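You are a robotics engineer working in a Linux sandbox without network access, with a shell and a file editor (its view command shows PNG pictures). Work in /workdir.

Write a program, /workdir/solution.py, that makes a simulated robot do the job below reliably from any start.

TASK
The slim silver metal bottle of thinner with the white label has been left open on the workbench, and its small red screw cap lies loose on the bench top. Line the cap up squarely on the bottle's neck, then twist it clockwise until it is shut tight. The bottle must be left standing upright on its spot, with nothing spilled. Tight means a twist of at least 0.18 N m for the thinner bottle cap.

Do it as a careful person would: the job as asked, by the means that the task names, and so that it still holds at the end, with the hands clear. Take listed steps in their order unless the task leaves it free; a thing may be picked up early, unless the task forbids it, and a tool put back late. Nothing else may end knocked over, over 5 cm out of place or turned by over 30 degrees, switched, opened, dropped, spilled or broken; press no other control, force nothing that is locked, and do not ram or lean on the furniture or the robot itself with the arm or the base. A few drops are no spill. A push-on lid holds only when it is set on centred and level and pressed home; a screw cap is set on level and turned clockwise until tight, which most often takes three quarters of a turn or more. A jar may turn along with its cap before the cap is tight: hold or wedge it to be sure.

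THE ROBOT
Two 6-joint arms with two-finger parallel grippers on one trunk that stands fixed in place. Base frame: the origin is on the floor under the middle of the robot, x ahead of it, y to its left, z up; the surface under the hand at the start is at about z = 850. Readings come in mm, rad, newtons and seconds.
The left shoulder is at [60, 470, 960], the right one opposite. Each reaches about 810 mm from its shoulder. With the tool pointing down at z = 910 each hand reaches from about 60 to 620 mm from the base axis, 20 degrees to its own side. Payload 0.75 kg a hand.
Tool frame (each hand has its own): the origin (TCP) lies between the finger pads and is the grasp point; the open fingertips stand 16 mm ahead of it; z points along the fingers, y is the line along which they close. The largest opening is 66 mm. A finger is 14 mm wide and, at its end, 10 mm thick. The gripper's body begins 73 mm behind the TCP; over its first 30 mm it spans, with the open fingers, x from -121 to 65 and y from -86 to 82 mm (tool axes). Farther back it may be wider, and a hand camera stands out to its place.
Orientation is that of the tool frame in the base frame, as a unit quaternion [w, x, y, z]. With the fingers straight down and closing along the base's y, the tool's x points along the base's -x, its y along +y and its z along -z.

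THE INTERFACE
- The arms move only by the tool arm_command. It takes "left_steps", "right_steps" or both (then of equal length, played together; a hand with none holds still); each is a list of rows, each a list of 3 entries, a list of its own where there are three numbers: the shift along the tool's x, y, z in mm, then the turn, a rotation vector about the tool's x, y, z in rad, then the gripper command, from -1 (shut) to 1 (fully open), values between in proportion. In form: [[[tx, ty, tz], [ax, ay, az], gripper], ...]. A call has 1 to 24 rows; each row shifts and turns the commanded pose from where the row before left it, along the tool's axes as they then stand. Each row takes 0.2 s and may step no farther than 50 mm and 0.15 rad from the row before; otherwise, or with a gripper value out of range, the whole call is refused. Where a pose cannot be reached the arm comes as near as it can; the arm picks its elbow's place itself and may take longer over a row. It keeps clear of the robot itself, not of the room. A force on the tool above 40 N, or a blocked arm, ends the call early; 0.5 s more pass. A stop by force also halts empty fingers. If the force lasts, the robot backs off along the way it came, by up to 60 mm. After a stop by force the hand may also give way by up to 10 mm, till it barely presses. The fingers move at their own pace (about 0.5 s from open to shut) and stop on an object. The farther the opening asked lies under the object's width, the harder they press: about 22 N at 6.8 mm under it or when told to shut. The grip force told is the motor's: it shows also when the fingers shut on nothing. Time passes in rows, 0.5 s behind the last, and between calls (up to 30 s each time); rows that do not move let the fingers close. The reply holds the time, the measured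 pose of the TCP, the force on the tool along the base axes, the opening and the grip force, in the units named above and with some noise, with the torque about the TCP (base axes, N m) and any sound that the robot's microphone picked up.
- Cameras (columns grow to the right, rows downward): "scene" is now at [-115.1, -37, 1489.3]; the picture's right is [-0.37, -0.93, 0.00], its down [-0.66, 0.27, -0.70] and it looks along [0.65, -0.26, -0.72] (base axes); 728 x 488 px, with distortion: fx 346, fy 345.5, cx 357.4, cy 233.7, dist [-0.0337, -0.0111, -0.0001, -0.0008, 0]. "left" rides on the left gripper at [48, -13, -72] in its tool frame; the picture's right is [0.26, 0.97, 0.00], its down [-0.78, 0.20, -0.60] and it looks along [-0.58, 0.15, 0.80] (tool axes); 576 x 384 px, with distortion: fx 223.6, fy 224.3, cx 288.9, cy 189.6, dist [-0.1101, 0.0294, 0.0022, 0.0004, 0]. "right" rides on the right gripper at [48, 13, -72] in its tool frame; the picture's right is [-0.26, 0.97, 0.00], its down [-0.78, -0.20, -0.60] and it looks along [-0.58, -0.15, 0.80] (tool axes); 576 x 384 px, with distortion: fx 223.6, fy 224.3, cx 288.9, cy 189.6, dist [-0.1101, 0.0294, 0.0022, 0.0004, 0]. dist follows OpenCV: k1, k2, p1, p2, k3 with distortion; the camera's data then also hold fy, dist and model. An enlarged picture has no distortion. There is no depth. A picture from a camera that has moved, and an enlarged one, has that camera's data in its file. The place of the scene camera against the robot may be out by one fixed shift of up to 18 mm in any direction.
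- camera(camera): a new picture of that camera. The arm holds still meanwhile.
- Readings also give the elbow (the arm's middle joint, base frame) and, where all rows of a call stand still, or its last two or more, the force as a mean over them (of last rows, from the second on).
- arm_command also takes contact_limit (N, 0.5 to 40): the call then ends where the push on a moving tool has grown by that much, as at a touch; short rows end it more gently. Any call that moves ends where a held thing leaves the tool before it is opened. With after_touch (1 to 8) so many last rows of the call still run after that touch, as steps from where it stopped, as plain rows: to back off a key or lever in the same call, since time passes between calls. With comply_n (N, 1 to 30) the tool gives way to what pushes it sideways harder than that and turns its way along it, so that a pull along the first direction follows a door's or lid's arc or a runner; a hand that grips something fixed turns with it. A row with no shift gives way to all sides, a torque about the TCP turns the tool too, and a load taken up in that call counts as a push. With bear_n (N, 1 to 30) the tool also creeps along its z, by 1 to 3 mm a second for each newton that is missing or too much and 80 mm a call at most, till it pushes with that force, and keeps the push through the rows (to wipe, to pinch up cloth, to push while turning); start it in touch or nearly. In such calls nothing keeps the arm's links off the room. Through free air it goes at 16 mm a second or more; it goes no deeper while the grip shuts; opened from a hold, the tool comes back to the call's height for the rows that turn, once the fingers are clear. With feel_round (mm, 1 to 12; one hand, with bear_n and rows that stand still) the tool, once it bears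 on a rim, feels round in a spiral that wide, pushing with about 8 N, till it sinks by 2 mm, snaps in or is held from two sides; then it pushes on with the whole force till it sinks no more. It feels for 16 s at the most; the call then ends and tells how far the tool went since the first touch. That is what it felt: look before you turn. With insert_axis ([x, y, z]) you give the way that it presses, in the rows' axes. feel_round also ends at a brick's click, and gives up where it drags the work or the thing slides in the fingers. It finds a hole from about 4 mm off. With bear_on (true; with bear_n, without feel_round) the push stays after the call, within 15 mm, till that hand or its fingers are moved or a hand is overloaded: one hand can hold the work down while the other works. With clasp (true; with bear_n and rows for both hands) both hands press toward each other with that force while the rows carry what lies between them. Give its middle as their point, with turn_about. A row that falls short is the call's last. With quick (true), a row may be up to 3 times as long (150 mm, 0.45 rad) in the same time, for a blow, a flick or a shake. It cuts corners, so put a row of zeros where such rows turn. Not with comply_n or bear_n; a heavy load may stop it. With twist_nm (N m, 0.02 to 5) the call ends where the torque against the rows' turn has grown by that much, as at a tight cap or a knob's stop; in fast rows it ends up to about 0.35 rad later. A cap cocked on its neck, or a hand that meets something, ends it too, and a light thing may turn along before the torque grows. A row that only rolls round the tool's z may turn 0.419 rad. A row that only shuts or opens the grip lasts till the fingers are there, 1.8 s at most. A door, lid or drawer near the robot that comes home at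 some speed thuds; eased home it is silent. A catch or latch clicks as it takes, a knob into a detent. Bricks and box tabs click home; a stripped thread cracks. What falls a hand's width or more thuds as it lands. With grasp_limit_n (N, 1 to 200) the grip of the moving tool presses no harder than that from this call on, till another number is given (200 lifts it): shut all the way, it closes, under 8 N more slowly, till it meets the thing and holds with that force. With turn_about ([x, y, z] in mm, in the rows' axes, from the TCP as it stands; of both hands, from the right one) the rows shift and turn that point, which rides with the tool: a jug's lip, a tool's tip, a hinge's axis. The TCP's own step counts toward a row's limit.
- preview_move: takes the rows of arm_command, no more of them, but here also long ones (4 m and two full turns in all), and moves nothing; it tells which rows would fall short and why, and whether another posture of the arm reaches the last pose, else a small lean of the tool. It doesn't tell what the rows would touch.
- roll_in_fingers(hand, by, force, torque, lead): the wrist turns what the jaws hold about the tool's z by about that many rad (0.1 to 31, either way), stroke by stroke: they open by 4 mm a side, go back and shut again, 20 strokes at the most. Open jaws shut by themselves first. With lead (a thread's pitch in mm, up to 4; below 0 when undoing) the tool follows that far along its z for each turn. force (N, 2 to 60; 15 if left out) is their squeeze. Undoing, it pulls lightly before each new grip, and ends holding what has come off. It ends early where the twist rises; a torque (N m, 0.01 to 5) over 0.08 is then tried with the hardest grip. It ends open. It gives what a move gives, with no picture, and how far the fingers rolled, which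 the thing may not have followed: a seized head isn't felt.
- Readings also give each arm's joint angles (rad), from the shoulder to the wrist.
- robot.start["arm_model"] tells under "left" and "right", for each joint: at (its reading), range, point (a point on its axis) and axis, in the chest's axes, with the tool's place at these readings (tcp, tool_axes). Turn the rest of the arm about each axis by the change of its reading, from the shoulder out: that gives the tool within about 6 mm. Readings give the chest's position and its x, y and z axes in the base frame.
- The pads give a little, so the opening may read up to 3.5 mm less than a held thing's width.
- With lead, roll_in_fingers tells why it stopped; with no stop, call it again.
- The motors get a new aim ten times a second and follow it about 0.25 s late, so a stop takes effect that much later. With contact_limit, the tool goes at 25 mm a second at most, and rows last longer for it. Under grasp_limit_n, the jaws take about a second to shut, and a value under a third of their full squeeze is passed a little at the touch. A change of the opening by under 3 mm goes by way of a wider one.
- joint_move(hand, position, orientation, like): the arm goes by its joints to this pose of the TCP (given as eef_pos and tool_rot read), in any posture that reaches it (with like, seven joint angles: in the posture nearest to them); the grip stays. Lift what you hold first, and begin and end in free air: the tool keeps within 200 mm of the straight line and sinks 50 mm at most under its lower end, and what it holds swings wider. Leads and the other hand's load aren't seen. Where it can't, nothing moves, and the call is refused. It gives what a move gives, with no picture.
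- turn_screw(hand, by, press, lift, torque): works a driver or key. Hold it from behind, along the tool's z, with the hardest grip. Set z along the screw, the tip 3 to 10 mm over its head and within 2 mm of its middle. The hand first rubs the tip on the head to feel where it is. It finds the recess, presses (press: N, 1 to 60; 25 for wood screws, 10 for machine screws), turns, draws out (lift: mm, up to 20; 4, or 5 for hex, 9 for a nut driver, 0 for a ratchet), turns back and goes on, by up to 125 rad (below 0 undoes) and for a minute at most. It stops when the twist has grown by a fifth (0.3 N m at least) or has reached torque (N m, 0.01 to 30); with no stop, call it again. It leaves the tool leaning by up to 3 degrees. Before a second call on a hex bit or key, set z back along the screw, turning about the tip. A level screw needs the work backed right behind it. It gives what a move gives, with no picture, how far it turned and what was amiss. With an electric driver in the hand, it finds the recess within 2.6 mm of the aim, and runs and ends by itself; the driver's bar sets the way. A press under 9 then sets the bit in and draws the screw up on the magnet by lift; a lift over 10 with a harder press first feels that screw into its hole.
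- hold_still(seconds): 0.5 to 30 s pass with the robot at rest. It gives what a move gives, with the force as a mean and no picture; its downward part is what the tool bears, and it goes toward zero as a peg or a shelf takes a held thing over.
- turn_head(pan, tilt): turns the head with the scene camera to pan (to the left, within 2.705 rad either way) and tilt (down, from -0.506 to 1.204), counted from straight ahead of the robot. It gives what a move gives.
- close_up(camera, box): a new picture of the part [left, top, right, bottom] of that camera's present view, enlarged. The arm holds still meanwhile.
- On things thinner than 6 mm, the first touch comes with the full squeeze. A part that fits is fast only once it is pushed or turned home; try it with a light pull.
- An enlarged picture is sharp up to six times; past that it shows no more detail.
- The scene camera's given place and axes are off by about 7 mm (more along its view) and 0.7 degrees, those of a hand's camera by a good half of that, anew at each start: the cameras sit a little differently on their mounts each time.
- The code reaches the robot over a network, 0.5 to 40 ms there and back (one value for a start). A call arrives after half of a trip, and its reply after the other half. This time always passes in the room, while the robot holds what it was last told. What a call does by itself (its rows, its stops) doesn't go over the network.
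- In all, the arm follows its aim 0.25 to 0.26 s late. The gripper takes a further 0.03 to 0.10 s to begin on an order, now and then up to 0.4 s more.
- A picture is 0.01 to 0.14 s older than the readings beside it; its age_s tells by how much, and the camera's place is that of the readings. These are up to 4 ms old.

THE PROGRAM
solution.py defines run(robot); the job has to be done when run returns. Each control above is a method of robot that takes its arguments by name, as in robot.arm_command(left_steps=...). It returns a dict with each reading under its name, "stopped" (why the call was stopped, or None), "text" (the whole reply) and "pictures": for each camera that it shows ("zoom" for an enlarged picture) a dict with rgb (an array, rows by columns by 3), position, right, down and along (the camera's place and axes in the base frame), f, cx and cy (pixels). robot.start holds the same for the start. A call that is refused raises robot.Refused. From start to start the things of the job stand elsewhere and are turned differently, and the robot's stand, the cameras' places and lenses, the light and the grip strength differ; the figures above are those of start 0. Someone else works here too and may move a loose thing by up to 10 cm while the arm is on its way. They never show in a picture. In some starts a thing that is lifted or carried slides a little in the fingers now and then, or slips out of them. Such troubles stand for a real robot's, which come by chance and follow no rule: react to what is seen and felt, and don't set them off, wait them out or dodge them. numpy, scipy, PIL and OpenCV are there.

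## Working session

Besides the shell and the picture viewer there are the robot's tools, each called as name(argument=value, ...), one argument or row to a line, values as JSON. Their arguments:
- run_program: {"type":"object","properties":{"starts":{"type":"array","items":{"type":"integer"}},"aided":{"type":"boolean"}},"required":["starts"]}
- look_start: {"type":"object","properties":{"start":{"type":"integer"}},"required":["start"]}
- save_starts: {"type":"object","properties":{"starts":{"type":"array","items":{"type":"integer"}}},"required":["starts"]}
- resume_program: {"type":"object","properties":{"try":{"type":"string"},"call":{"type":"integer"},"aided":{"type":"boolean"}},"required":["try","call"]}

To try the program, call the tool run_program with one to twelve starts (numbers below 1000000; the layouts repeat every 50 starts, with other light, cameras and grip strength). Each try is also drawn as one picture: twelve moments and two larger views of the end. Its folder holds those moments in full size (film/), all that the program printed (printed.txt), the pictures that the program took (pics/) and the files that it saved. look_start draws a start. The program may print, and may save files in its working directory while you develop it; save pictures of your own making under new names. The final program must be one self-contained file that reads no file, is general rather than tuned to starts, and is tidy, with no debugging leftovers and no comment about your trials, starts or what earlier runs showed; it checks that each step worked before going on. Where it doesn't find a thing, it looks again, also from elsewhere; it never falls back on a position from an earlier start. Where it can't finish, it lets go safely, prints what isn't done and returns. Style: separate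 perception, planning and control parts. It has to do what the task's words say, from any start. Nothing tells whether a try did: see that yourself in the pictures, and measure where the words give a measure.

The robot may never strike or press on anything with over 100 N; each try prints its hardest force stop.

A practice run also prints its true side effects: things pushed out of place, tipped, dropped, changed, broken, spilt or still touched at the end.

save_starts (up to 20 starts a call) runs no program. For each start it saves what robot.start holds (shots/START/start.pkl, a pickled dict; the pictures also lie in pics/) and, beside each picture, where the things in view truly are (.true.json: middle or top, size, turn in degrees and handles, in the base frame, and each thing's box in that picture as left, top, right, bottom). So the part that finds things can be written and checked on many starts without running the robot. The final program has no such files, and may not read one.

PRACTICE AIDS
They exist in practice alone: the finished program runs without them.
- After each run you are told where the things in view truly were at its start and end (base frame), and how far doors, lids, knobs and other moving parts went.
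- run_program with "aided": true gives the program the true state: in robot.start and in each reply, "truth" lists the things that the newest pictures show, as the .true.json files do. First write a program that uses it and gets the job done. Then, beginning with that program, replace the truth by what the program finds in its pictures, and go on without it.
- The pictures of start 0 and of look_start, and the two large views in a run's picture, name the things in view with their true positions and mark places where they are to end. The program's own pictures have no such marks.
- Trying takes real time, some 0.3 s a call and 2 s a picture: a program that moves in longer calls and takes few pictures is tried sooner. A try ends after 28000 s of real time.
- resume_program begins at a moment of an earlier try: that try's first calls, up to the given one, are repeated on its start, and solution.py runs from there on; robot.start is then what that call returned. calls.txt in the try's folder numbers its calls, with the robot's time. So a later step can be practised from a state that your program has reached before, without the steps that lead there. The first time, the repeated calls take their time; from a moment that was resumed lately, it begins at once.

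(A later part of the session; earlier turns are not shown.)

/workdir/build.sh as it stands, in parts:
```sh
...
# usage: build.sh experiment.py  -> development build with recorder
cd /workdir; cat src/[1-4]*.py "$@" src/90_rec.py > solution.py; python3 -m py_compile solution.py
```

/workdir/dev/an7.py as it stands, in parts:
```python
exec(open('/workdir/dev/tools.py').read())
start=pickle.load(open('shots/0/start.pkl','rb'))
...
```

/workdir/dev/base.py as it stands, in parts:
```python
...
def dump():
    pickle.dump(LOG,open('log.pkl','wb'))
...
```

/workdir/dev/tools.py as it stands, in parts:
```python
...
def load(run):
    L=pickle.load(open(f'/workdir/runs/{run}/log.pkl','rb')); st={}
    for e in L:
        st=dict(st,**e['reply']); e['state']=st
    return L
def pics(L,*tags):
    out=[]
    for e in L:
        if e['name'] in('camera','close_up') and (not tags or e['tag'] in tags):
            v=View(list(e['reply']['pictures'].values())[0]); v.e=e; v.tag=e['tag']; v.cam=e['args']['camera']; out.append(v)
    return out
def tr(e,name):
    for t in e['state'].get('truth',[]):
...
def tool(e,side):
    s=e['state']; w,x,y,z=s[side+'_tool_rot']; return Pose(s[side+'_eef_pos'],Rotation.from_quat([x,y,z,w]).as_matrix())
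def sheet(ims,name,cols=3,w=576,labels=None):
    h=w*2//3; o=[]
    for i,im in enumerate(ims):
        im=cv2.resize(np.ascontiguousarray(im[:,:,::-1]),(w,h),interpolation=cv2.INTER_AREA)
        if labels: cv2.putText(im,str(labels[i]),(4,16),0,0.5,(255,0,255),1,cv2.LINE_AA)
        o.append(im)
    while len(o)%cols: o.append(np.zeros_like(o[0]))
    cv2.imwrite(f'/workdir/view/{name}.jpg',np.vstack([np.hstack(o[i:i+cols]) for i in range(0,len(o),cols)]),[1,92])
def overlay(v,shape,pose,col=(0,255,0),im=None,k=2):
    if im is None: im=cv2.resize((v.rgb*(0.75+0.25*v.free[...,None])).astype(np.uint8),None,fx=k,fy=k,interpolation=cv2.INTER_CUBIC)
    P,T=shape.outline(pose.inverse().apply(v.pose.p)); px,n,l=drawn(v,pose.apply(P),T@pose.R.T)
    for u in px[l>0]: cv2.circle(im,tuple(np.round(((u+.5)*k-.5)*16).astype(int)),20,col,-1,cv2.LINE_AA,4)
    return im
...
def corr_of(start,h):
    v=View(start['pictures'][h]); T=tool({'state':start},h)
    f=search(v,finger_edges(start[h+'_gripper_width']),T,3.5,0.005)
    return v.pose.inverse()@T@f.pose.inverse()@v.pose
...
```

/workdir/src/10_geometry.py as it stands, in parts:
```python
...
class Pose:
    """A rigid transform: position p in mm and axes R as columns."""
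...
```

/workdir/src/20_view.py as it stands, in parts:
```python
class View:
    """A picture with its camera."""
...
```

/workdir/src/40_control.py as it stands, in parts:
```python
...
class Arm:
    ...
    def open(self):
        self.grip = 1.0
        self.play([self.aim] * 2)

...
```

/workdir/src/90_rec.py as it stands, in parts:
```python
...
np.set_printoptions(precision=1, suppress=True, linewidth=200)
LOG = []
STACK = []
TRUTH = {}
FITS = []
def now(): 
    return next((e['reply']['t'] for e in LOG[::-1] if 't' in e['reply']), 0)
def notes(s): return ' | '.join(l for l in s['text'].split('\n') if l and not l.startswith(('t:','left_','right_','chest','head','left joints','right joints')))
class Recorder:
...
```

```bash
cd /workdir && python3 - <<'E'
s=open('src/90_rec.py').read()
s=s.replace("LOG = []\n","LOG = []\nimport builtins\nTRACE = open('trace.txt', 'w')\ndef print(*a):\n    builtins.print(*a, file=TRACE, flush=True)\n    if not str(a[0]).startswith((' ', '[')): builtins.print(*a)\n",1)
open('src/90_rec.py','w').write(s)
s=open('dev/tools.py').read()
s=s.replace("""    for e in L:
        st=dict(st,**e['reply']); e['state']=st
    return L""","""    for e in L:
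        st=dict(st,**e['reply']); e['state']=st
    return L
def view_of(e,k=None):
    p=dict(list(e['reply']['pictures'].values())[0])
    if np.asarray(p['rgb']).ndim<3: p['rgb']=cv2.imdecode(p['rgb'],1)
    v=View(p); v.e=e; v.tag=e['tag']; v.cam=e['args'].get('camera')
    if k is not None:
        f=e['fits'][k]; v.pose=Pose(*f['cam']); v.free=cv2.imdecode(f['free'],0).astype(np.float32)
    return v""",1)
open('dev/tools.py','w').write(s)
E
for s in 36 6; do echo == $s; grep -v "^ *held\|twist \|LIFTED_CAP\|LYING_CAP" runs/019_start$s/printed.txt | cut -c1-170; done
```

```text
== 36
     [1] truth thinner bottle [286.0, -3.0, 920.0] tilt 0 yaw 5.0
     [1] truth thinner bottle cap [350.0, 20.0, 856.0] tilt 0 yaw -90.0
     calibrate right 1.00 [-1.9  1.5 -1.5] [-0.6  1.4 -4.1]
     calibrate left 0.99 [ 1.4  2.  -4.5] [ 0.6  0.3 -0. ]
[7 t=8] close_bottle
[7 t=8] close_bottle/hold_bottle
     [9] find OPEN_BOTTLE [302.5  10.2 992.4] sup 0.82
     [13] find OPEN_BOTTLE [302.5  10.3 992.3] sup 0.83
[14 t=24] close_bottle/hold_bottle/take
     [17] BOTTLE sup 0.54 len 307 p [ 310.5   41.2 1002. ] tilt [-1.6 -1.2] d [ 8.  31.   9.6]
     [19] BOTTLE sup 0.55 len 452 p [ 314.9   38.2 1015.6] tilt [-0.1 -3.1] d [ 4.4 -3.  13.6]
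     [24] BOTTLE sup 0.44 len 526 p [ 312.3   33.7 1021.2] tilt [ 1.7 -3.4] d [-2.5 -4.5  5.5]
Trying again: the bottle is not where it was expected.
[25 t=43] recover
[26 t=45] recover/park
[28 t=48] recover/withdraw
     [29] truth thinner bottle [286.0, -8.0, 920.0] tilt 0 yaw 13.0
[31 t=52] close_bottle
[31 t=52] close_bottle/hold_bottle
     [33] find OPEN_BOTTLE [303.3   5.6 991.6] sup 0.85
     [37] find OPEN_BOTTLE [303.1   5.6 991.8] sup 0.85
[38 t=61] close_bottle/hold_bottle/take
     [39] BOTTLE sup 0.69 len 306 p [289.9  -7.4 986.6] tilt [ 3.4 -1.2] d [-13.4 -13.1  -5. ]
     [41] BOTTLE sup 0.75 len 407 p [292.8  -7.3 987. ] tilt [ 3.3 -0.7] d [2.9 0.1 0.4]
     [45] BOTTLE sup 0.71 len 508 p [292.5  -7.5 987.9] tilt [ 3.2 -0.4] d [-0.3 -0.2  0.9]
     [47] BOTTLE sup 0.68 len 578 p [291.3  -8.2 987.1] tilt [ 2.9 -0.8] d [-1.2 -0.7 -0.7]
     [49] BOTTLE sup 0.67 len 619 p [291.3  -8.7 986.8] tilt [ 2.9 -1. ] d [-0.1 -0.5 -0.3]
     [51] BOTTLE sup 0.65 len 659 p [290.7  -8.3 986.9] tilt [ 2.7 -0.9] d [-0.5  0.4  0.1]
     shut right 58.5 33.1
     [54] BOTTLE sup 0.65 len 619 p [290.5  -8.4 987.1] tilt [ 2.8 -0.7] d [-0.2 -0.1  0.2]
[55 t=86] close_bottle/fetch_cap
[64 t=94] close_bottle/fetch_cap/survey/park
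[68 t=100] close_bottle/fetch_cap/carry
     [68] truth thinner bottle [286.0, -8.0, 932.0] tilt 1 yaw 13.0
     [69] BOTTLE sup 0.69 len 620 p [290.5  -7.8 999.1] tilt [3.1 0. ] d [-0.1 -0.2 -0.1]
     [70] truth thinner bottle [285.0, -61.0, 937.0] tilt 0 yaw 10.0
     [71] BOTTLE sup 0.70 len 621 p [ 290.1  -61.8 1003.9] tilt [ 2.7 -0.6] d [-0.1 -0.4  0. ]
     [72] truth thinner bottle [286.0, -114.0, 939.0] tilt 0 yaw 7.0
     [73] BOTTLE sup 0.68 len 618 p [ 290.2 -115.2 1006.5] tilt [ 2.6 -1.1] d [-0.4 -0.5 -0. ]
     [74] truth thinner bottle [287.0, -167.0, 940.0] tilt 0 yaw 2.0
     [75] BOTTLE sup 0.72 len 615 p [ 290.6 -168.4 1007.8] tilt [ 2.2 -1.4] d [-0.4 -0.2 -0. ]
[76 t=114] close_bottle/fetch_cap/carry/set_down
     [76] truth thinner bottle [286.0, -168.0, 923.0] tilt 0 yaw 2.0
     [78] truth thinner bottle [287.0, -166.0, 920.0] tilt 1 yaw 2.0
     lower 4 calls, rests [1.4 0.8 2.2]
     [81] BOTTLE sup 0.75 len 637 p [ 292.9 -166.7  987.8] tilt [ 2.5 -1.4] d [2.3 1.7 0.6]
     [84] BOTTLE sup 0.72 len 652 p [ 293.1 -166.5  987.7] tilt [ 2.6 -1.3] d [ 0.3  0.2 -0. ]
     shut right 58.3 32.6
     [87] BOTTLE sup 0.73 len 613 p [ 292.6 -166.6  988.3] tilt [ 2.3 -1.3] d [-0.6 -0.1  0.5]
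[88 t=126] close_bottle/fetch_cap/spot_cap
[93 t=139] close_bottle/fetch_cap/pick
     shut left 31.5 33.1
     [106] truth thinner bottle cap [351.0, 21.0, 873.0] tilt 1 yaw -91.0
[109 t=151] close_bottle/wait_at
     [109] truth thinner bottle cap [319.0, 265.0, 887.0] tilt 1 yaw -72.0
[112 t=155] close_bottle/carry
     [112] truth thinner bottle [288.0, -165.0, 937.0] tilt 0 yaw 2.0
     [113] BOTTLE sup 0.74 len 617 p [ 292.6 -166.  1004.7] tilt [ 2.4 -1.1] d [0.1 0.1 0.1]
     [114] truth thinner bottle [295.0, -106.0, 937.0] tilt 0 yaw 6.0
     [115] BOTTLE sup 0.69 len 618 p [ 299.2 -106.9 1004.5] tilt [ 2.5 -1.2] d [0.2 0.1 0.1]
     [116] truth thinner bottle [301.0, -47.0, 938.0] tilt 0 yaw 10.0
     [117] BOTTLE sup 0.64 len 615 p [ 305.7  -47.4 1005.1] tilt [ 3.  -0.6] d [-0.1 -0.1 -0.2]
     [118] truth thinner bottle [308.0, 12.0, 939.0] tilt 0 yaw 12.0
     [119] BOTTLE sup 0.67 len 614 p [ 311.9   11.3 1006. ] tilt [ 2.9 -0.8] d [ 0.2 -0.  -0.3]
     [120] truth thinner bottle [315.0, 71.0, 937.0] tilt 0 yaw 14.0
     [121] BOTTLE sup 0.67 len 612 p [ 319.1   70.9 1003.7] tilt [ 2.6 -0.6] d [-0.1 -0.2 -0.2]
[122 t=172] close_bottle/carry/set_down
     [122] truth thinner bottle [315.0, 73.0, 924.0] tilt 0 yaw 14.0
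     [123] truth thinner bottle [315.0, 72.0, 920.0] tilt 0 yaw 14.0
     lower 5 calls, rests [ 0.7  0.1 -1.4]
     [128] BOTTLE sup 0.67 len 616 p [341.6  84.9 992.6] tilt [ 2.9 -0.9] d [22.7 13.1  4.3]
     [129] truth thinner bottle [326.0, 74.0, 920.0] tilt 0 yaw 6.0
     [132] BOTTLE sup 0.61 len 699 p [340.   77.3 995.9] tilt [ 3.  -0.7] d [-1.6 -7.6  3.3]
     [134] truth thinner bottle [331.0, 72.0, 921.0] tilt 1 yaw 6.0
     shut right 59.0 33.7
     [135] BOTTLE sup 0.64 len 708 p [ 348.7   74.8 1001.3] tilt [ 4.1 -1.4] d [ 8.7 -2.5  5.4]
     [136] truth thinner bottle [331.0, 71.0, 926.0] tilt 1 yaw 6.0
     [137] BOTTLE sup 0.64 len 710 p [ 349.8   76.1 1009.4] tilt [ 4.5 -0.2] d [ 0.4 -0.4  3.7]
     [138] truth thinner bottle [303.0, 67.0, 934.0] tilt 1 yaw 8.0
     [139] BOTTLE sup 0.65 len 707 p [ 321.8   70.9 1018.4] tilt [ 4.5 -0.9] d [ 0.3 -0.3  4.5]
[140 t=191] close_bottle/carry/set_down
     [140] truth thinner bottle [301.0, 67.0, 923.0] tilt 1 yaw 8.0
     [143] truth thinner bottle [301.0, 69.0, 920.0] tilt 1 yaw 9.0
     lower 5 calls, rests [-0.2  1.  -0.5]
     [146] BOTTLE sup 0.67 len 744 p [ 316.3   73.5 1002.3] tilt [ 3.  -0.6] d [-2.6  1.7  1. ]
     [148] truth thinner bottle [303.0, 66.0, 920.0] tilt 0 yaw 13.0
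     [150] BOTTLE sup 0.65 len 691 p [ 321.7   74.  1004.5] tilt [ 3.  -0.4] d [5.4 0.5 2.2]
     [152] truth thinner bottle [306.0, 64.0, 921.0] tilt 1 yaw 13.0
     shut right 58.2 33.4
     [153] BOTTLE sup 0.62 len 677 p [ 331.3   72.9 1009.2] tilt [ 4.  -0.8] d [ 9.6 -1.1  4.7]
[154 t=205] close_bottle/wait_at
[156 t=205] close_bottle/seat
     [156] truth thinner bottle cap [317.0, 268.0, 908.0] tilt 1 yaw -72.0
     [157] truth thinner bottle cap [319.0, 267.0, 1042.0] tilt 1 yaw -72.0
     [159] truth thinner bottle cap [331.0, 104.0, 1048.0] tilt 1 yaw -88.0
     [161] OPEN_BOTTLE sup 0.82 len 771 p [307.3  56.7 991.8] tilt [0.9 1.5] d [-24.  -16.3   2.1]
     [162] truth thinner bottle cap [310.0, 89.0, 1023.0] tilt 2 yaw -92.0
     [167] OPEN_BOTTLE sup 0.87 len 897 p [306.6  57.9 991.8] tilt [1.1 1.3] d [-0.7  1.2  0. ]
     [168] truth thinner bottle cap [308.0, 89.0, 1014.0] tilt 2 yaw -92.0
     [170] OPEN_BOTTLE sup 0.89 len 1016 p [306.6  57.9 991.6] tilt [1.1 1.2] d [-0.   0.  -0.2]
     [171] truth thinner bottle cap [311.0, 64.0, 1012.0] tilt 2 yaw -92.0
     [175] truth thinner bottle cap [310.0, 64.0, 1004.0] tilt 2 yaw -92.0
     [178] truth thinner bottle cap [310.0, 64.0, 1000.0] tilt 2 yaw -92.0
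[179 t=234] close_bottle/twist
     [191] truth thinner bottle [309.0, 63.0, 921.0] tilt 1 yaw 13.0
[209 t=261] return_bottle
[210 t=263] return_bottle/park
[215 t=273] return_bottle/hold_bottle
     [215] CLOSED_BOTTLE sup 0.61 len 715 p [ 332.6   72.5 1011.6] tilt [ 4.1 -0.9] d [ 0.3 -0.4  0.8]
[216 t=273] return_bottle/carry
     [216] truth thinner bottle [308.0, 64.0, 939.0] tilt 1 yaw 13.0
     [216] truth thinner bottle cap [310.0, 64.0, 1015.0] tilt 1 yaw 4.0
     [217] CLOSED_BOTTLE sup 0.61 len 713 p [ 333.5   72.9 1028.8] tilt [ 4.5 -0.4] d [0.2 0.1 2. ]
     [218] truth thinner bottle [288.0, 23.0, 940.0] tilt 1 yaw 13.0
     [218] truth thinner bottle cap [290.0, 23.0, 1017.0] tilt 1 yaw 4.0
     [219] CLOSED_BOTTLE sup 0.58 len 713 p [ 313.2   31.5 1029.2] tilt [ 4.4 -0.8] d [ 0.2 -0.7  0.6]
     [220] truth thinner bottle [266.0, -17.0, 944.0] tilt 1 yaw 13.0
     [220] truth thinner bottle cap [268.0, -18.0, 1021.0] tilt 1 yaw 4.0
     [221] CLOSED_BOTTLE sup 0.58 len 711 p [ 291.6   -9.4 1033.7] tilt [ 4.3 -1.1] d [-0.  -0.5  1.3]
[222 t=285] return_bottle/carry/set_down
     [222] truth thinner bottle [266.0, -18.0, 926.0] tilt 1 yaw 13.0
     [222] truth thinner bottle cap [268.0, -19.0, 1002.0] tilt 1 yaw 3.0
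     [224] truth thinner bottle [266.0, -17.0, 921.0] tilt 2 yaw 13.0
     [224] truth thinner bottle cap [268.0, -18.0, 997.0] tilt 2 yaw 4.0
     lower 5 calls, rests [ 0.3  0.3 -2.5]
     [227] truth thinner bottle cap [265.0, -16.0, 996.0] tilt 0 yaw 4.0
     [228] CLOSED_BOTTLE sup 0.59 len 737 p [ 285.5   -7.3 1008. ] tilt [ 3.1 -0.5] d [-5.2  1.  -3.6]
     [229] truth thinner bottle [269.0, -17.0, 922.0] tilt 3 yaw 13.0
     [229] truth thinner bottle cap [274.0, -18.0, 998.0] tilt 3 yaw 3.0
     [230] truth thinner bottle [271.0, -17.0, 920.0] tilt 0 yaw 13.0
     [230] truth thinner bottle cap [271.0, -17.0, 996.0] tilt 0 yaw 4.0
     [231] CLOSED_BOTTLE sup 0.61 len 770 p [ 289.5  -10.8 1012.8] tilt [ 3.1 -0.6] d [ 4.  -3.5  4.8]
     [233] truth thinner bottle cap [274.0, -19.0, 997.0] tilt 1 yaw 3.0
     shut right 58.4 32.8
     [234] CLOSED_BOTTLE sup 0.61 len 757 p [ 294.4  -10.1 1018.7] tilt [ 2.  -0.5] d [4.9 0.7 5.9]
[235 t=303] return_bottle/withdraw
[238 t=311] check_result
     [240] find CLOSED_BOTTLE [291.1  -5.2 991.1] sup 0.82
Done: the cap is tight and the bottle stands on its spot.
calls 241 sim 312 real 951 cpu 137
== 6
     [1] truth thinner bottle [443.0, 41.0, 920.0] tilt 0 yaw 34.0
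     [1] truth thinner bottle cap [350.0, 70.0, 856.0] tilt 0 yaw -90.0
     calibrate right 1.00 [-2.6  1.3  5.6] [-1.   0.3 -6. ]
     calibrate left 1.00 [ 1.  -3.5  1.1] [ 0.2  1.1 -0.5]
[7 t=8] close_bottle
[7 t=8] close_bottle/hold_bottle
     [9] find OPEN_BOTTLE [455.6  49.5 992. ] sup 0.86
     [13] find OPEN_BOTTLE [455.6  49.5 992. ] sup 0.84
[14 t=24] close_bottle/hold_bottle/take
     [19] BOTTLE sup 0.70 len 345 p [ 477.3   42.2 1003.9] tilt [ 1.6 -0.5] d [21.6 -7.3 11.9]
     [21] BOTTLE sup 0.82 len 427 p [463.6  25.8 997.3] tilt [ 2.2 -0.4] d [-13.6 -16.4  -6.6]
     [23] BOTTLE sup 0.72 len 505 p [462.   24.1 996.7] tilt [ 1.5 -1.2] d [-1.7 -1.6 -0.6]
     [27] BOTTLE sup 0.71 len 593 p [460.1  24.4 996. ] tilt [ 1.2 -1.6] d [-1.8  0.3 -0.7]
     [31] BOTTLE sup 0.73 len 615 p [458.7  24.2 995.6] tilt [ 0.9 -1.9] d [-1.4 -0.2 -0.4]
     [35] BOTTLE sup 0.68 len 678 p [457.8  24.9 995.2] tilt [ 1.  -1.9] d [-0.9  0.7 -0.5]
     shut right 58.4 33.1
     [38] BOTTLE sup 0.68 len 656 p [458.2  24.8 995.5] tilt [ 0.5 -1.8] d [ 0.4 -0.2  0.4]
[39 t=55] close_bottle/fetch_cap
[42 t=57] close_bottle/fetch_cap/carry
     [42] truth thinner bottle [444.0, 41.0, 935.0] tilt 0 yaw 34.0
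     [43] BOTTLE sup 0.66 len 656 p [ 458.2   24.7 1010.1] tilt [ 0.9 -1.8] d [ 0.1 -0.2 -0.4]
     [44] truth thinner bottle [445.0, -6.0, 933.0] tilt 2 yaw 27.0
     [45] BOTTLE sup 0.73 len 623 p [ 459.8  -20.5 1008.7] tilt [ 1.7 -0.5] d [ 2.1  2.5 -3.8]
     [46] truth thinner bottle [446.0, -50.0, 934.0] tilt 2 yaw 24.0
     [47] BOTTLE sup 0.72 len 631 p [ 460.4  -66.1 1009.1] tilt [ 1.7 -0.5] d [ 2.4  2.  -4.3]
     [48] truth thinner bottle [448.0, -97.0, 937.0] tilt 1 yaw 21.0
     [49] BOTTLE sup 0.76 len 625 p [ 461.2 -113.9 1011.6] tilt [ 1.6 -1.1] d [ 2.4  2.1 -4. ]
[50 t=70] close_bottle/fetch_cap/carry/set_down
     [50] truth thinner bottle [448.0, -98.0, 921.0] tilt 2 yaw 20.0
     lower 4 calls, rests [ 1.6 -1.   3.3]
     [55] BOTTLE sup 0.74 len 666 p [ 459.7 -114.4  994.2] tilt [ 0.3 -1.4] d [ 1.4  0.8 -1.4]
     [59] BOTTLE sup 0.69 len 684 p [ 459.5 -114.3  994.1] tilt [ 0.4 -1.4] d [-0.2  0.1 -0. ]
     shut right 58.4 33.0
     [62] BOTTLE sup 0.70 len 649 p [ 459.  -113.7  994.3] tilt [ 0.2 -1.3] d [-0.5  0.7  0.2]
[63 t=84] close_bottle/fetch_cap/spot_cap
[67 t=94] close_bottle/fetch_cap/pick
     shut left 31.3 32.7
     [81] truth thinner bottle [448.0, -95.0, 921.0] tilt 0 yaw 20.0
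     [81] truth thinner bottle cap [352.0, 70.0, 877.0] tilt 1 yaw -90.0
[84 t=108] close_bottle/wait_at
     [84] truth thinner bottle cap [381.0, 310.0, 886.0] tilt 0 yaw -63.0
[87 t=111] close_bottle/carry
     [88] BOTTLE sup 0.39 len 649 p [ 460.4 -113.6 1010.4] tilt [ 0.9 -1.5] d [ 1.5 -0.2 -3.1]
Setting the bottle down: the bottle is not where it was expected.
[89 t=113] close_bottle/carry/set_down
     lower 2 calls, rests [ 0.5  0.1 20.5]
     [92] BOTTLE sup 0.80 len 610 p [ 459.8 -113.1  994.3] tilt [ 0.4 -1.5] d [ 0.9  0.3 -0. ]
     [94] BOTTLE sup 0.71 len 690 p [ 459.7 -113.2  993.9] tilt [ 0.3 -1.4] d [-0.1 -0.1 -0.3]
     shut right 58.4 33.0
     [97] BOTTLE sup 0.70 len 649 p [ 460.  -113.4  994.4] tilt [ 0.4 -1.4] d [ 0.3 -0.2  0.5]
     [98] truth thinner bottle [448.0, -95.0, 940.0] tilt 0 yaw 20.0
     [99] BOTTLE sup 0.71 len 651 p [ 459.7 -113.2 1013.9] tilt [ 0.3 -1.5] d [-0.1  0.2  0.3]
     [100] truth thinner bottle [425.0, -40.0, 920.0] tilt 0 yaw 27.0
     [101] BOTTLE sup 0.43 len 633 p [ 440.   -50.8 1013.1] tilt [1.7 1. ] d [0.6 2.7 1.7]
Setting the bottle down: the bottle is not where it was expected.
[102 t=130] close_bottle/carry/set_down
     lower 2 calls, rests [ 1.5  0.9 17.2]
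     [105] BOTTLE sup 0.73 len 641 p [438.9 -54.3 994.9] tilt [ 0.6 -1.5] d [-0.5 -0.7  0.5]
     [107] BOTTLE sup 0.68 len 686 p [438.9 -54.6 994.5] tilt [ 0.5 -1.5] d [ 0.1 -0.3 -0.3]
     [108] truth thinner bottle cap [381.0, 312.0, 889.0] tilt 1 yaw -62.0
     shut right 58.1 33.1
     [110] BOTTLE sup 0.69 len 641 p [439.1 -54.6 995. ] tilt [ 0.5 -1.5] d [ 0.2 -0.   0.4]
     [111] truth thinner bottle [426.0, -38.0, 935.0] tilt 0 yaw 26.0
     [112] BOTTLE sup 0.69 len 644 p [ 439.3  -54.5 1010.2] tilt [ 0.8 -1.2] d [-0.  -0.1 -0.1]
     [113] truth thinner bottle [404.0, 17.0, 934.0] tilt 0 yaw 31.0
     [114] BOTTLE sup 0.72 len 646 p [ 418.6    2.7 1008.7] tilt [ 1.  -1.3] d [ 0.   0.  -0.3]
     [115] truth thinner bottle [384.0, 74.0, 931.0] tilt 1 yaw 35.0
     [116] BOTTLE sup 0.71 len 645 p [ 399.8   61.5 1006.9] tilt [ 1.5 -0.9] d [ 0.5  0.6 -3.8]
     [117] truth thinner bottle [367.0, 130.0, 931.0] tilt 0 yaw 39.0
     [118] BOTTLE sup 0.69 len 640 p [ 383.4  117.6 1006.2] tilt [ 1.5 -1.2] d [ 0.3  0.2 -4.6]
[119 t=153] close_bottle/carry/set_down
     [119] truth thinner bottle [364.0, 132.0, 920.0] tilt 0 yaw 39.0
     lower 3 calls, rests [0.4 0.7 5.5]
     [123] BOTTLE sup 0.64 len 665 p [381.3 119.6 995.7] tilt [ 1.5 -1.6] d [1.3 0.6 0.8]
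     [126] BOTTLE sup 0.62 len 679 p [381.5 119.5 995.8] tilt [ 1.5 -1.8] d [ 0.2 -0.1  0.1]
     shut right 58.4 32.9
     [129] BOTTLE sup 0.63 len 656 p [381.  119.8 996.5] tilt [ 1.  -1.8] d [-0.6  0.3  0.7]
[130 t=164] close_bottle/wait_at
     [130] truth thinner bottle cap [381.0, 310.0, 886.0] tilt 1 yaw -62.0
[133 t=166] close_bottle/seat
     [133] truth thinner bottle cap [382.0, 309.0, 907.0] tilt 2 yaw -62.0
     [134] truth thinner bottle cap [383.0, 309.0, 1040.0] tilt 2 yaw -61.0
     [136] truth thinner bottle cap [375.0, 144.0, 1044.0] tilt 3 yaw -80.0
     [138] OPEN_BOTTLE sup 0.39 len 789 p [384.1 117.6 991.7] tilt [3.5 0.9] d [ 3.1 -2.3  2.3]
Trying again: the neck is not where it was expected.
[139 t=173] recover
[139 t=173] close_bottle
[139 t=173] close_bottle/hold_bottle
[140 t=173] close_bottle/wait_at
     [141] truth thinner bottle cap [381.0, 313.0, 1035.0] tilt 2 yaw -61.0
     [142] truth thinner bottle cap [383.0, 308.0, 884.0] tilt 2 yaw -61.0
[145 t=180] close_bottle/wait_at/put_down
     [145] truth thinner bottle cap [381.0, 307.0, 857.0] tilt 2 yaw -61.0
     [148] truth thinner bottle cap [385.0, 304.0, 856.0] tilt 1 yaw -61.0
     lower 4 calls, rests [ 4.8 -4.1  4.9]
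[150 t=187] close_bottle/wait_at/pick
     shut left 31.5 32.6
     [164] truth thinner bottle cap [387.0, 303.0, 885.0] tilt 1 yaw -61.0
     [167] truth thinner bottle cap [381.0, 307.0, 886.0] tilt 2 yaw -61.0
[170 t=200] close_bottle/carry
[170 t=200] close_bottle/wait_at
[172 t=200] close_bottle/seat
     [172] truth thinner bottle cap [382.0, 307.0, 906.0] tilt 2 yaw -60.0
     [173] truth thinner bottle cap [381.0, 310.0, 1044.0] tilt 2 yaw -59.0
     [175] truth thinner bottle cap [376.0, 145.0, 1047.0] tilt 2 yaw -80.0
     [177] OPEN_BOTTLE sup 0.69 len 454 p [361.1 133.6 989.3] tilt [1.2 0.7] d [-19.9  13.8  -0.3]
     [178] truth thinner bottle cap [358.0, 157.0, 1024.0] tilt 1 yaw -81.0
     [180] OPEN_BOTTLE sup 0.82 len 990 p [361.4 133.1 989.2] tilt [1.6 0.5] d [ 0.4 -0.5 -0.1]
     [181] truth thinner bottle cap [356.0, 155.0, 1007.0] tilt 0 yaw -81.0
     [182] truth thinner bottle cap [357.0, 155.0, 1011.0] tilt 0 yaw -81.0
     [184] OPEN_BOTTLE sup 0.86 len 931 p [362.  133.5 989.8] tilt [1.6 0.5] d [0.5 0.3 0.5]
     [185] truth thinner bottle cap [365.0, 130.0, 1006.0] tilt 1 yaw -81.0
     [192] truth thinner bottle cap [364.0, 132.0, 999.0] tilt 1 yaw -81.0
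[194 t=226] close_bottle/twist
     [215] truth thinner bottle cap [364.0, 132.0, 996.0] tilt 0 yaw 27.0
[222 t=250] return_bottle
[223 t=252] return_bottle/park
[228 t=262] return_bottle/hold_bottle
     [228] CLOSED_BOTTLE sup 0.69 len 687 p [380.8 119.6 996.2] tilt [ 1.2 -1.9] d [ 0.3 -0.6 -0.3]
[229 t=262] return_bottle/carry
     [229] truth thinner bottle [364.0, 132.0, 932.0] tilt 0 yaw 39.0
     [229] truth thinner bottle cap [364.0, 132.0, 1008.0] tilt 0 yaw 19.0
     [230] CLOSED_BOTTLE sup 0.70 len 689 p [ 381.1  119.2 1007.8] tilt [ 1.6 -1.6] d [ 0.1 -0.8 -0.3]
     [231] truth thinner bottle [401.0, 86.0, 935.0] tilt 0 yaw 34.0
     [231] truth thinner bottle cap [402.0, 87.0, 1011.0] tilt 0 yaw 14.0
     [232] CLOSED_BOTTLE sup 0.72 len 694 p [ 417.5   72.3 1010.9] tilt [ 1.8 -1.7] d [ 0.3 -0.5 -0.3]
     [233] truth thinner bottle [443.0, 40.0, 936.0] tilt 1 yaw 29.0
     [233] truth thinner bottle cap [443.0, 40.0, 1013.0] tilt 1 yaw 9.0
     [234] CLOSED_BOTTLE sup 0.74 len 685 p [ 457.6   23.7 1011.8] tilt [ 1.2 -2.4] d [-0.2 -0.7 -0.4]
[235 t=275] return_bottle/carry/set_down
     [235] truth thinner bottle [444.0, 39.0, 926.0] tilt 1 yaw 28.0
     [235] truth thinner bottle cap [445.0, 39.0, 1002.0] tilt 1 yaw 9.0
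     [236] truth thinner bottle [443.0, 39.0, 920.0] tilt 1 yaw 29.0
     [236] truth thinner bottle cap [444.0, 39.0, 997.0] tilt 1 yaw 9.0
     lower 4 calls, rests [ 1.4 -0.   2.1]
     [240] CLOSED_BOTTLE sup 0.77 len 727 p [458.8  25.3 994.9] tilt [ 1.  -1.9] d [ 1.   0.4 -1.2]
     [241] CLOSED_BOTTLE sup 0.78 len 720 p [458.6  25.3 995. ] tilt [ 1.  -1.9] d [-0.1 -0.1  0. ]
     shut right 57.9 32.7
     [244] CLOSED_BOTTLE sup 0.78 len 676 p [458.5  25.3 995. ] tilt [ 1.  -1.8] d [-0.1  0.1  0. ]
[245 t=290] return_bottle/withdraw
[248 t=297] check_result
     [250] find CLOSED_BOTTLE [458.3  50.1 991.5] sup 0.85
Done: the cap is tight and the bottle stands on its spot.
calls 251 sim 298 real 915 cpu 122
```

```bash
cd /workdir && cat > dev/an8.py <<'E'
exec(open('/workdir/dev/tools.py').read())
ims=[];lab=[]
for run,ks in (('019_start36',(17,19,39,121,128,132)),('019_start6',(19,88,138))):
    L=load(run)
    for k in ks:
        e=L[k]; j=len(e['fits'])-1; v=view_of(e,j); f=e['fits'][j]
        sh=globals()[f['shape']]
        im=overlay(v,sh,Pose(*f['guess']),(255,255,0)); im=overlay(v,sh,Pose(*f['pose']),(0,255,0),im)
        ims.append(im); lab.append(f"{run} {k} {f['support']:.2f}")
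sheet(ims,'a',3,640,lab)
E
python3 dev/an8.py
```

```text
(no output)
```

View /workdir/view/a.jpg

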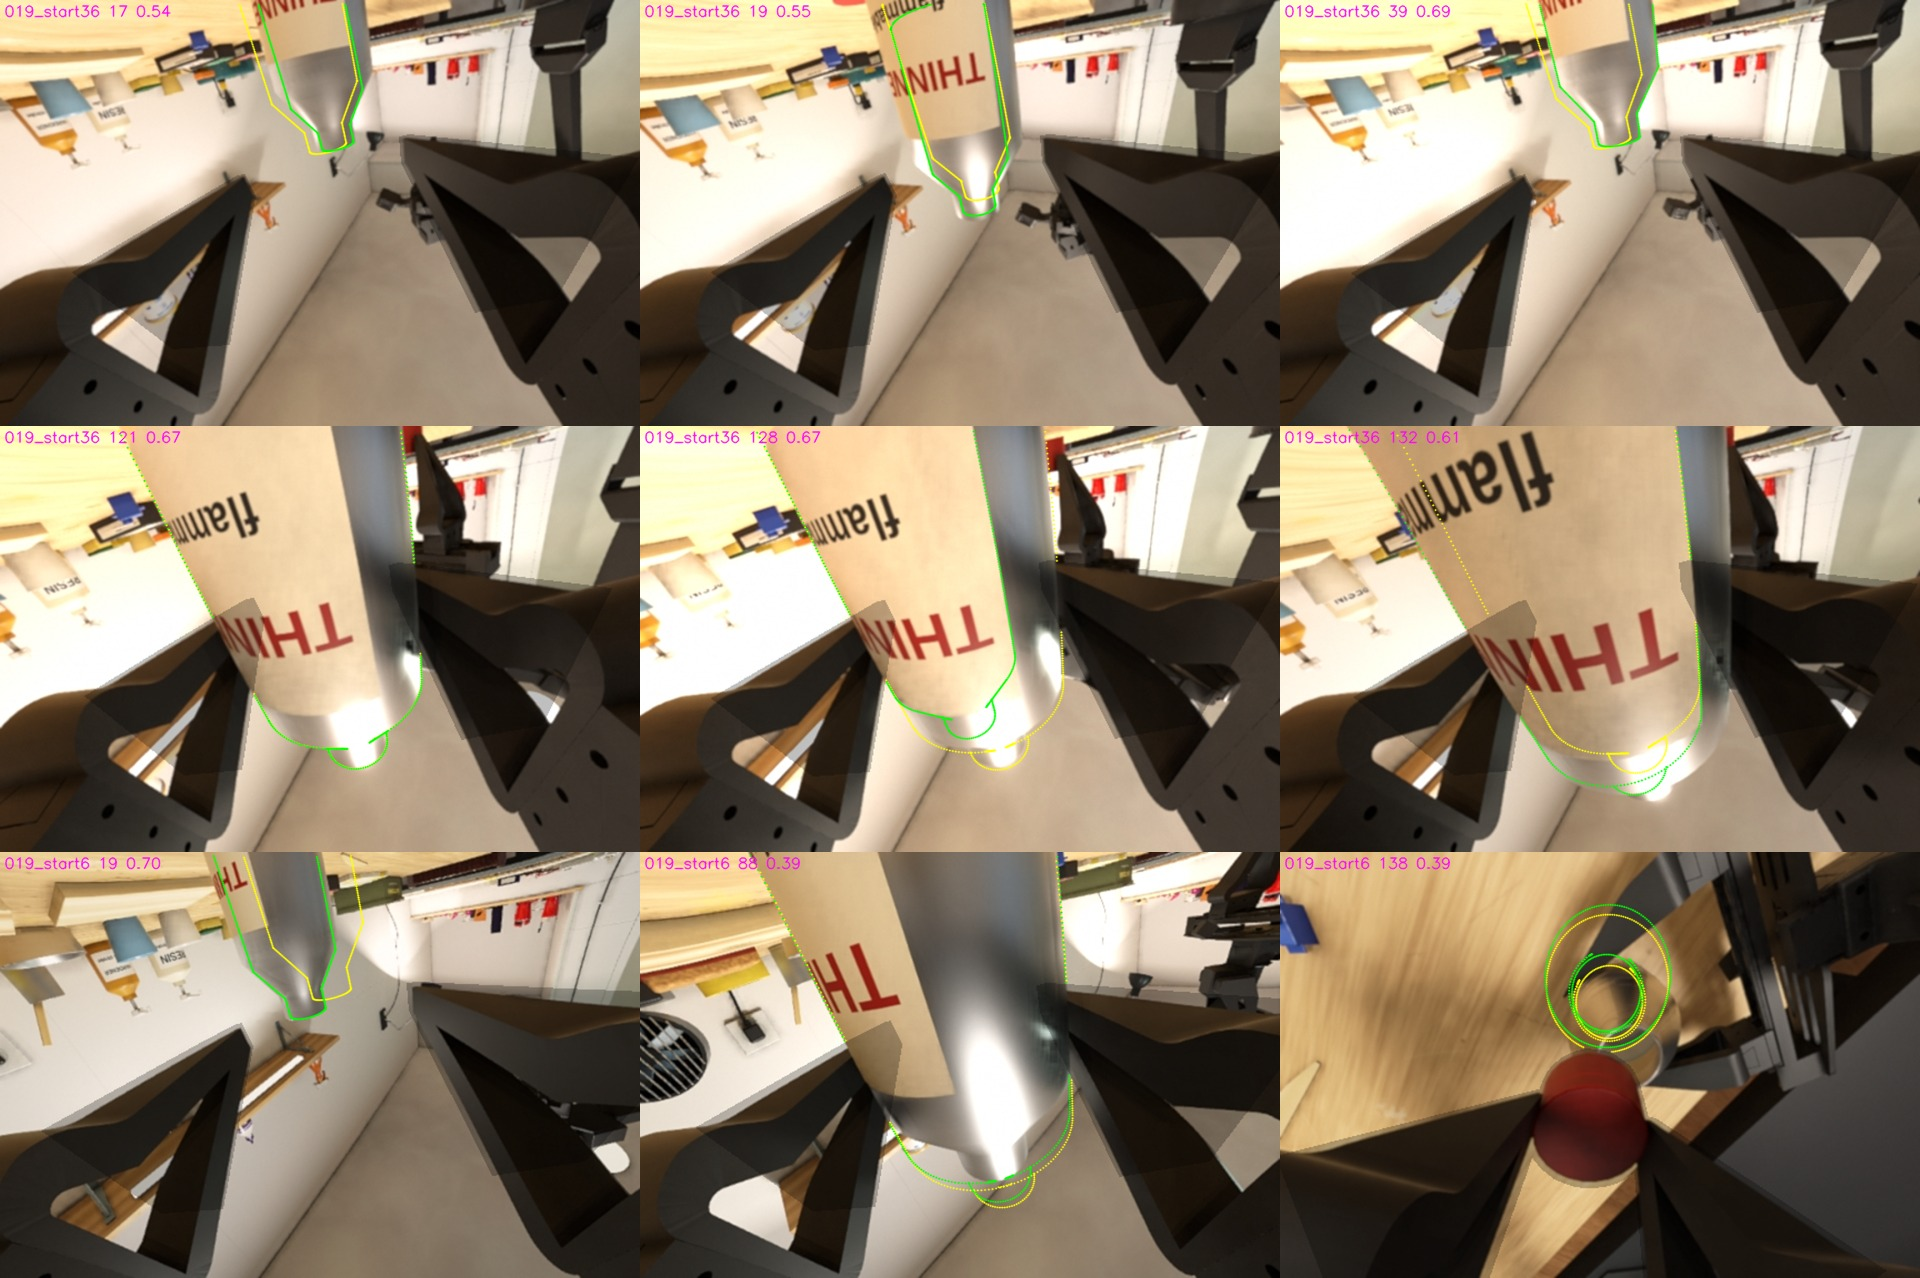

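```bash
cd /workdir && cat > dev/mkbench.py <<'E'
exec(open('/workdir/dev/tools.py').read())
import os
out=[]
for d in sorted(glob.glob('/workdir/runs/019_*')+glob.glob('/workdir/runs/018_*')):
    run=os.path.basename(d); L=load(run); rows=[]; last={}
    for i,e in enumerate(L):
        for t in e['reply'].get('truth') or []: last[t['name']]=t
        for k,f in enumerate(e.get('fits',[])):
            pic=dict(list(e['reply']['pictures'].values())[0])
            rows.append(dict(run=run,i=i,k=k,tag=e['tag'],cam=e['args']['camera'],name=e['name'],pic=pic,fit=f,truth=dict(last),tool={s:(tool(e,s).p,tool(e,s).R) for s in('left','right')},opening={s:e['state'][s+'_gripper_width'] for s in('left','right')}))
    R=[r for r in rows if r['cam']=='right']
    off=np.array([r['fit']['pose'][0]-np.array(r['truth']['thinner bottle']['centre'])-[0,0,70] for r in R])
    print(run,len(rows),len(R),'median off',np.median(off,0),'iqr',np.subtract(*np.percentile(off,[90,10],0)), 'tilt',np.degrees(np.median([r['fit']['pose'][1][:2,2] for r in R],0)))
    out+=rows
pickle.dump(out,open('/workdir/dev/bench.pkl','wb'))
E
python3 dev/mkbench.py; ls -la dev/bench.pkl; python3 - <<'E'
import pickle
B=pickle.load(open('/workdir/dev/bench.pkl','rb'))
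print(B[5]['truth'].keys(), B[5]['truth']['thinner bottle'])
E
```

```text
018_start0 41 22 median off [-15.49   9.75   2.  ] iqr [4.23 4.69 3.26] tilt [-5.15  3.  ]
018_start3 45 26 median off [-8.52 13.86 -7.69] iqr [4.21 5.74 1.77] tilt [-0.71  2.21]
019_start1 59 40 median off [ 19.54 -11.24  -2.4 ] iqr [ 7.23  5.65 10.62] tilt [ 2.   -0.28]
019_start11 45 26 median off [ 9.69 -4.08 -4.14] iqr [2.22 1.76 1.1 ] tilt [1.42 0.41]
019_start12 51 32 median off [18.12 -7.44 -0.19] iqr [ 8.91  6.   14.65] tilt [ 2.27 -0.39]
019_start2 43 24 median off [ 24.37 -20.14  -1.08] iqr [5.28 8.59 2.49] tilt [ 2.54 -1.07]
019_start22 41 22 median off [-28.64  21.17   2.87] iqr [5.46 7.53 2.11] tilt [-2.01  0.01]
019_start36 58 37 median off [ 6.79  0.68 -1.73] iqr [21.2  11.39 24.06] tilt [ 2.91 -0.84]
019_start4 43 24 median off [-1.79 -2.54  2.25] iqr [10.18  6.99  9.26] tilt [-1.19  0.54]
019_start47 46 27 median off [-3.75  5.36 -1.33] iqr [1.47 0.97 1.44] tilt [-1.89  1.73]
019_start5 45 26 median off [-6.64 -1.66  6.48] iqr [2.72 1.96 2.2 ] tilt [-3.83  0.84]
019_start6 65 37 median off [ 14.64 -16.07   5.13] iqr [5.37 5.22 2.79] tilt [ 0.98 -1.49]
019_start7 45 26 median off [ 6.71 -3.   -1.18] iqr [1.92 2.84 1.62] tilt [1.1  0.07]
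019_start8 47 28 median off [-12.01   6.6    4.36] iqr [2.41 2.58 3.26] tilt [-3.24  1.79]
-rw-r--r-- 1 agent agent 190402355 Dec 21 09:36 dev/bench.pkl
dict_keys(['thinner bottle', 'thinner bottle cap', 'blue servo', 'plywood wing rib', 'bench scale tare button', "blue servo's arm", 'spruce block', 'bench scale', 'plywood panel', 'sanding block', 'varnish dish']) {'name': 'thinner bottle', 'centre': [402.0, -71.0, 920.0], 'size': [60.0, 60.0, 140.0], 'yaw': -44.0, 'tilt': 0, 'foot_top_z': [850.0, 990.0]}
```

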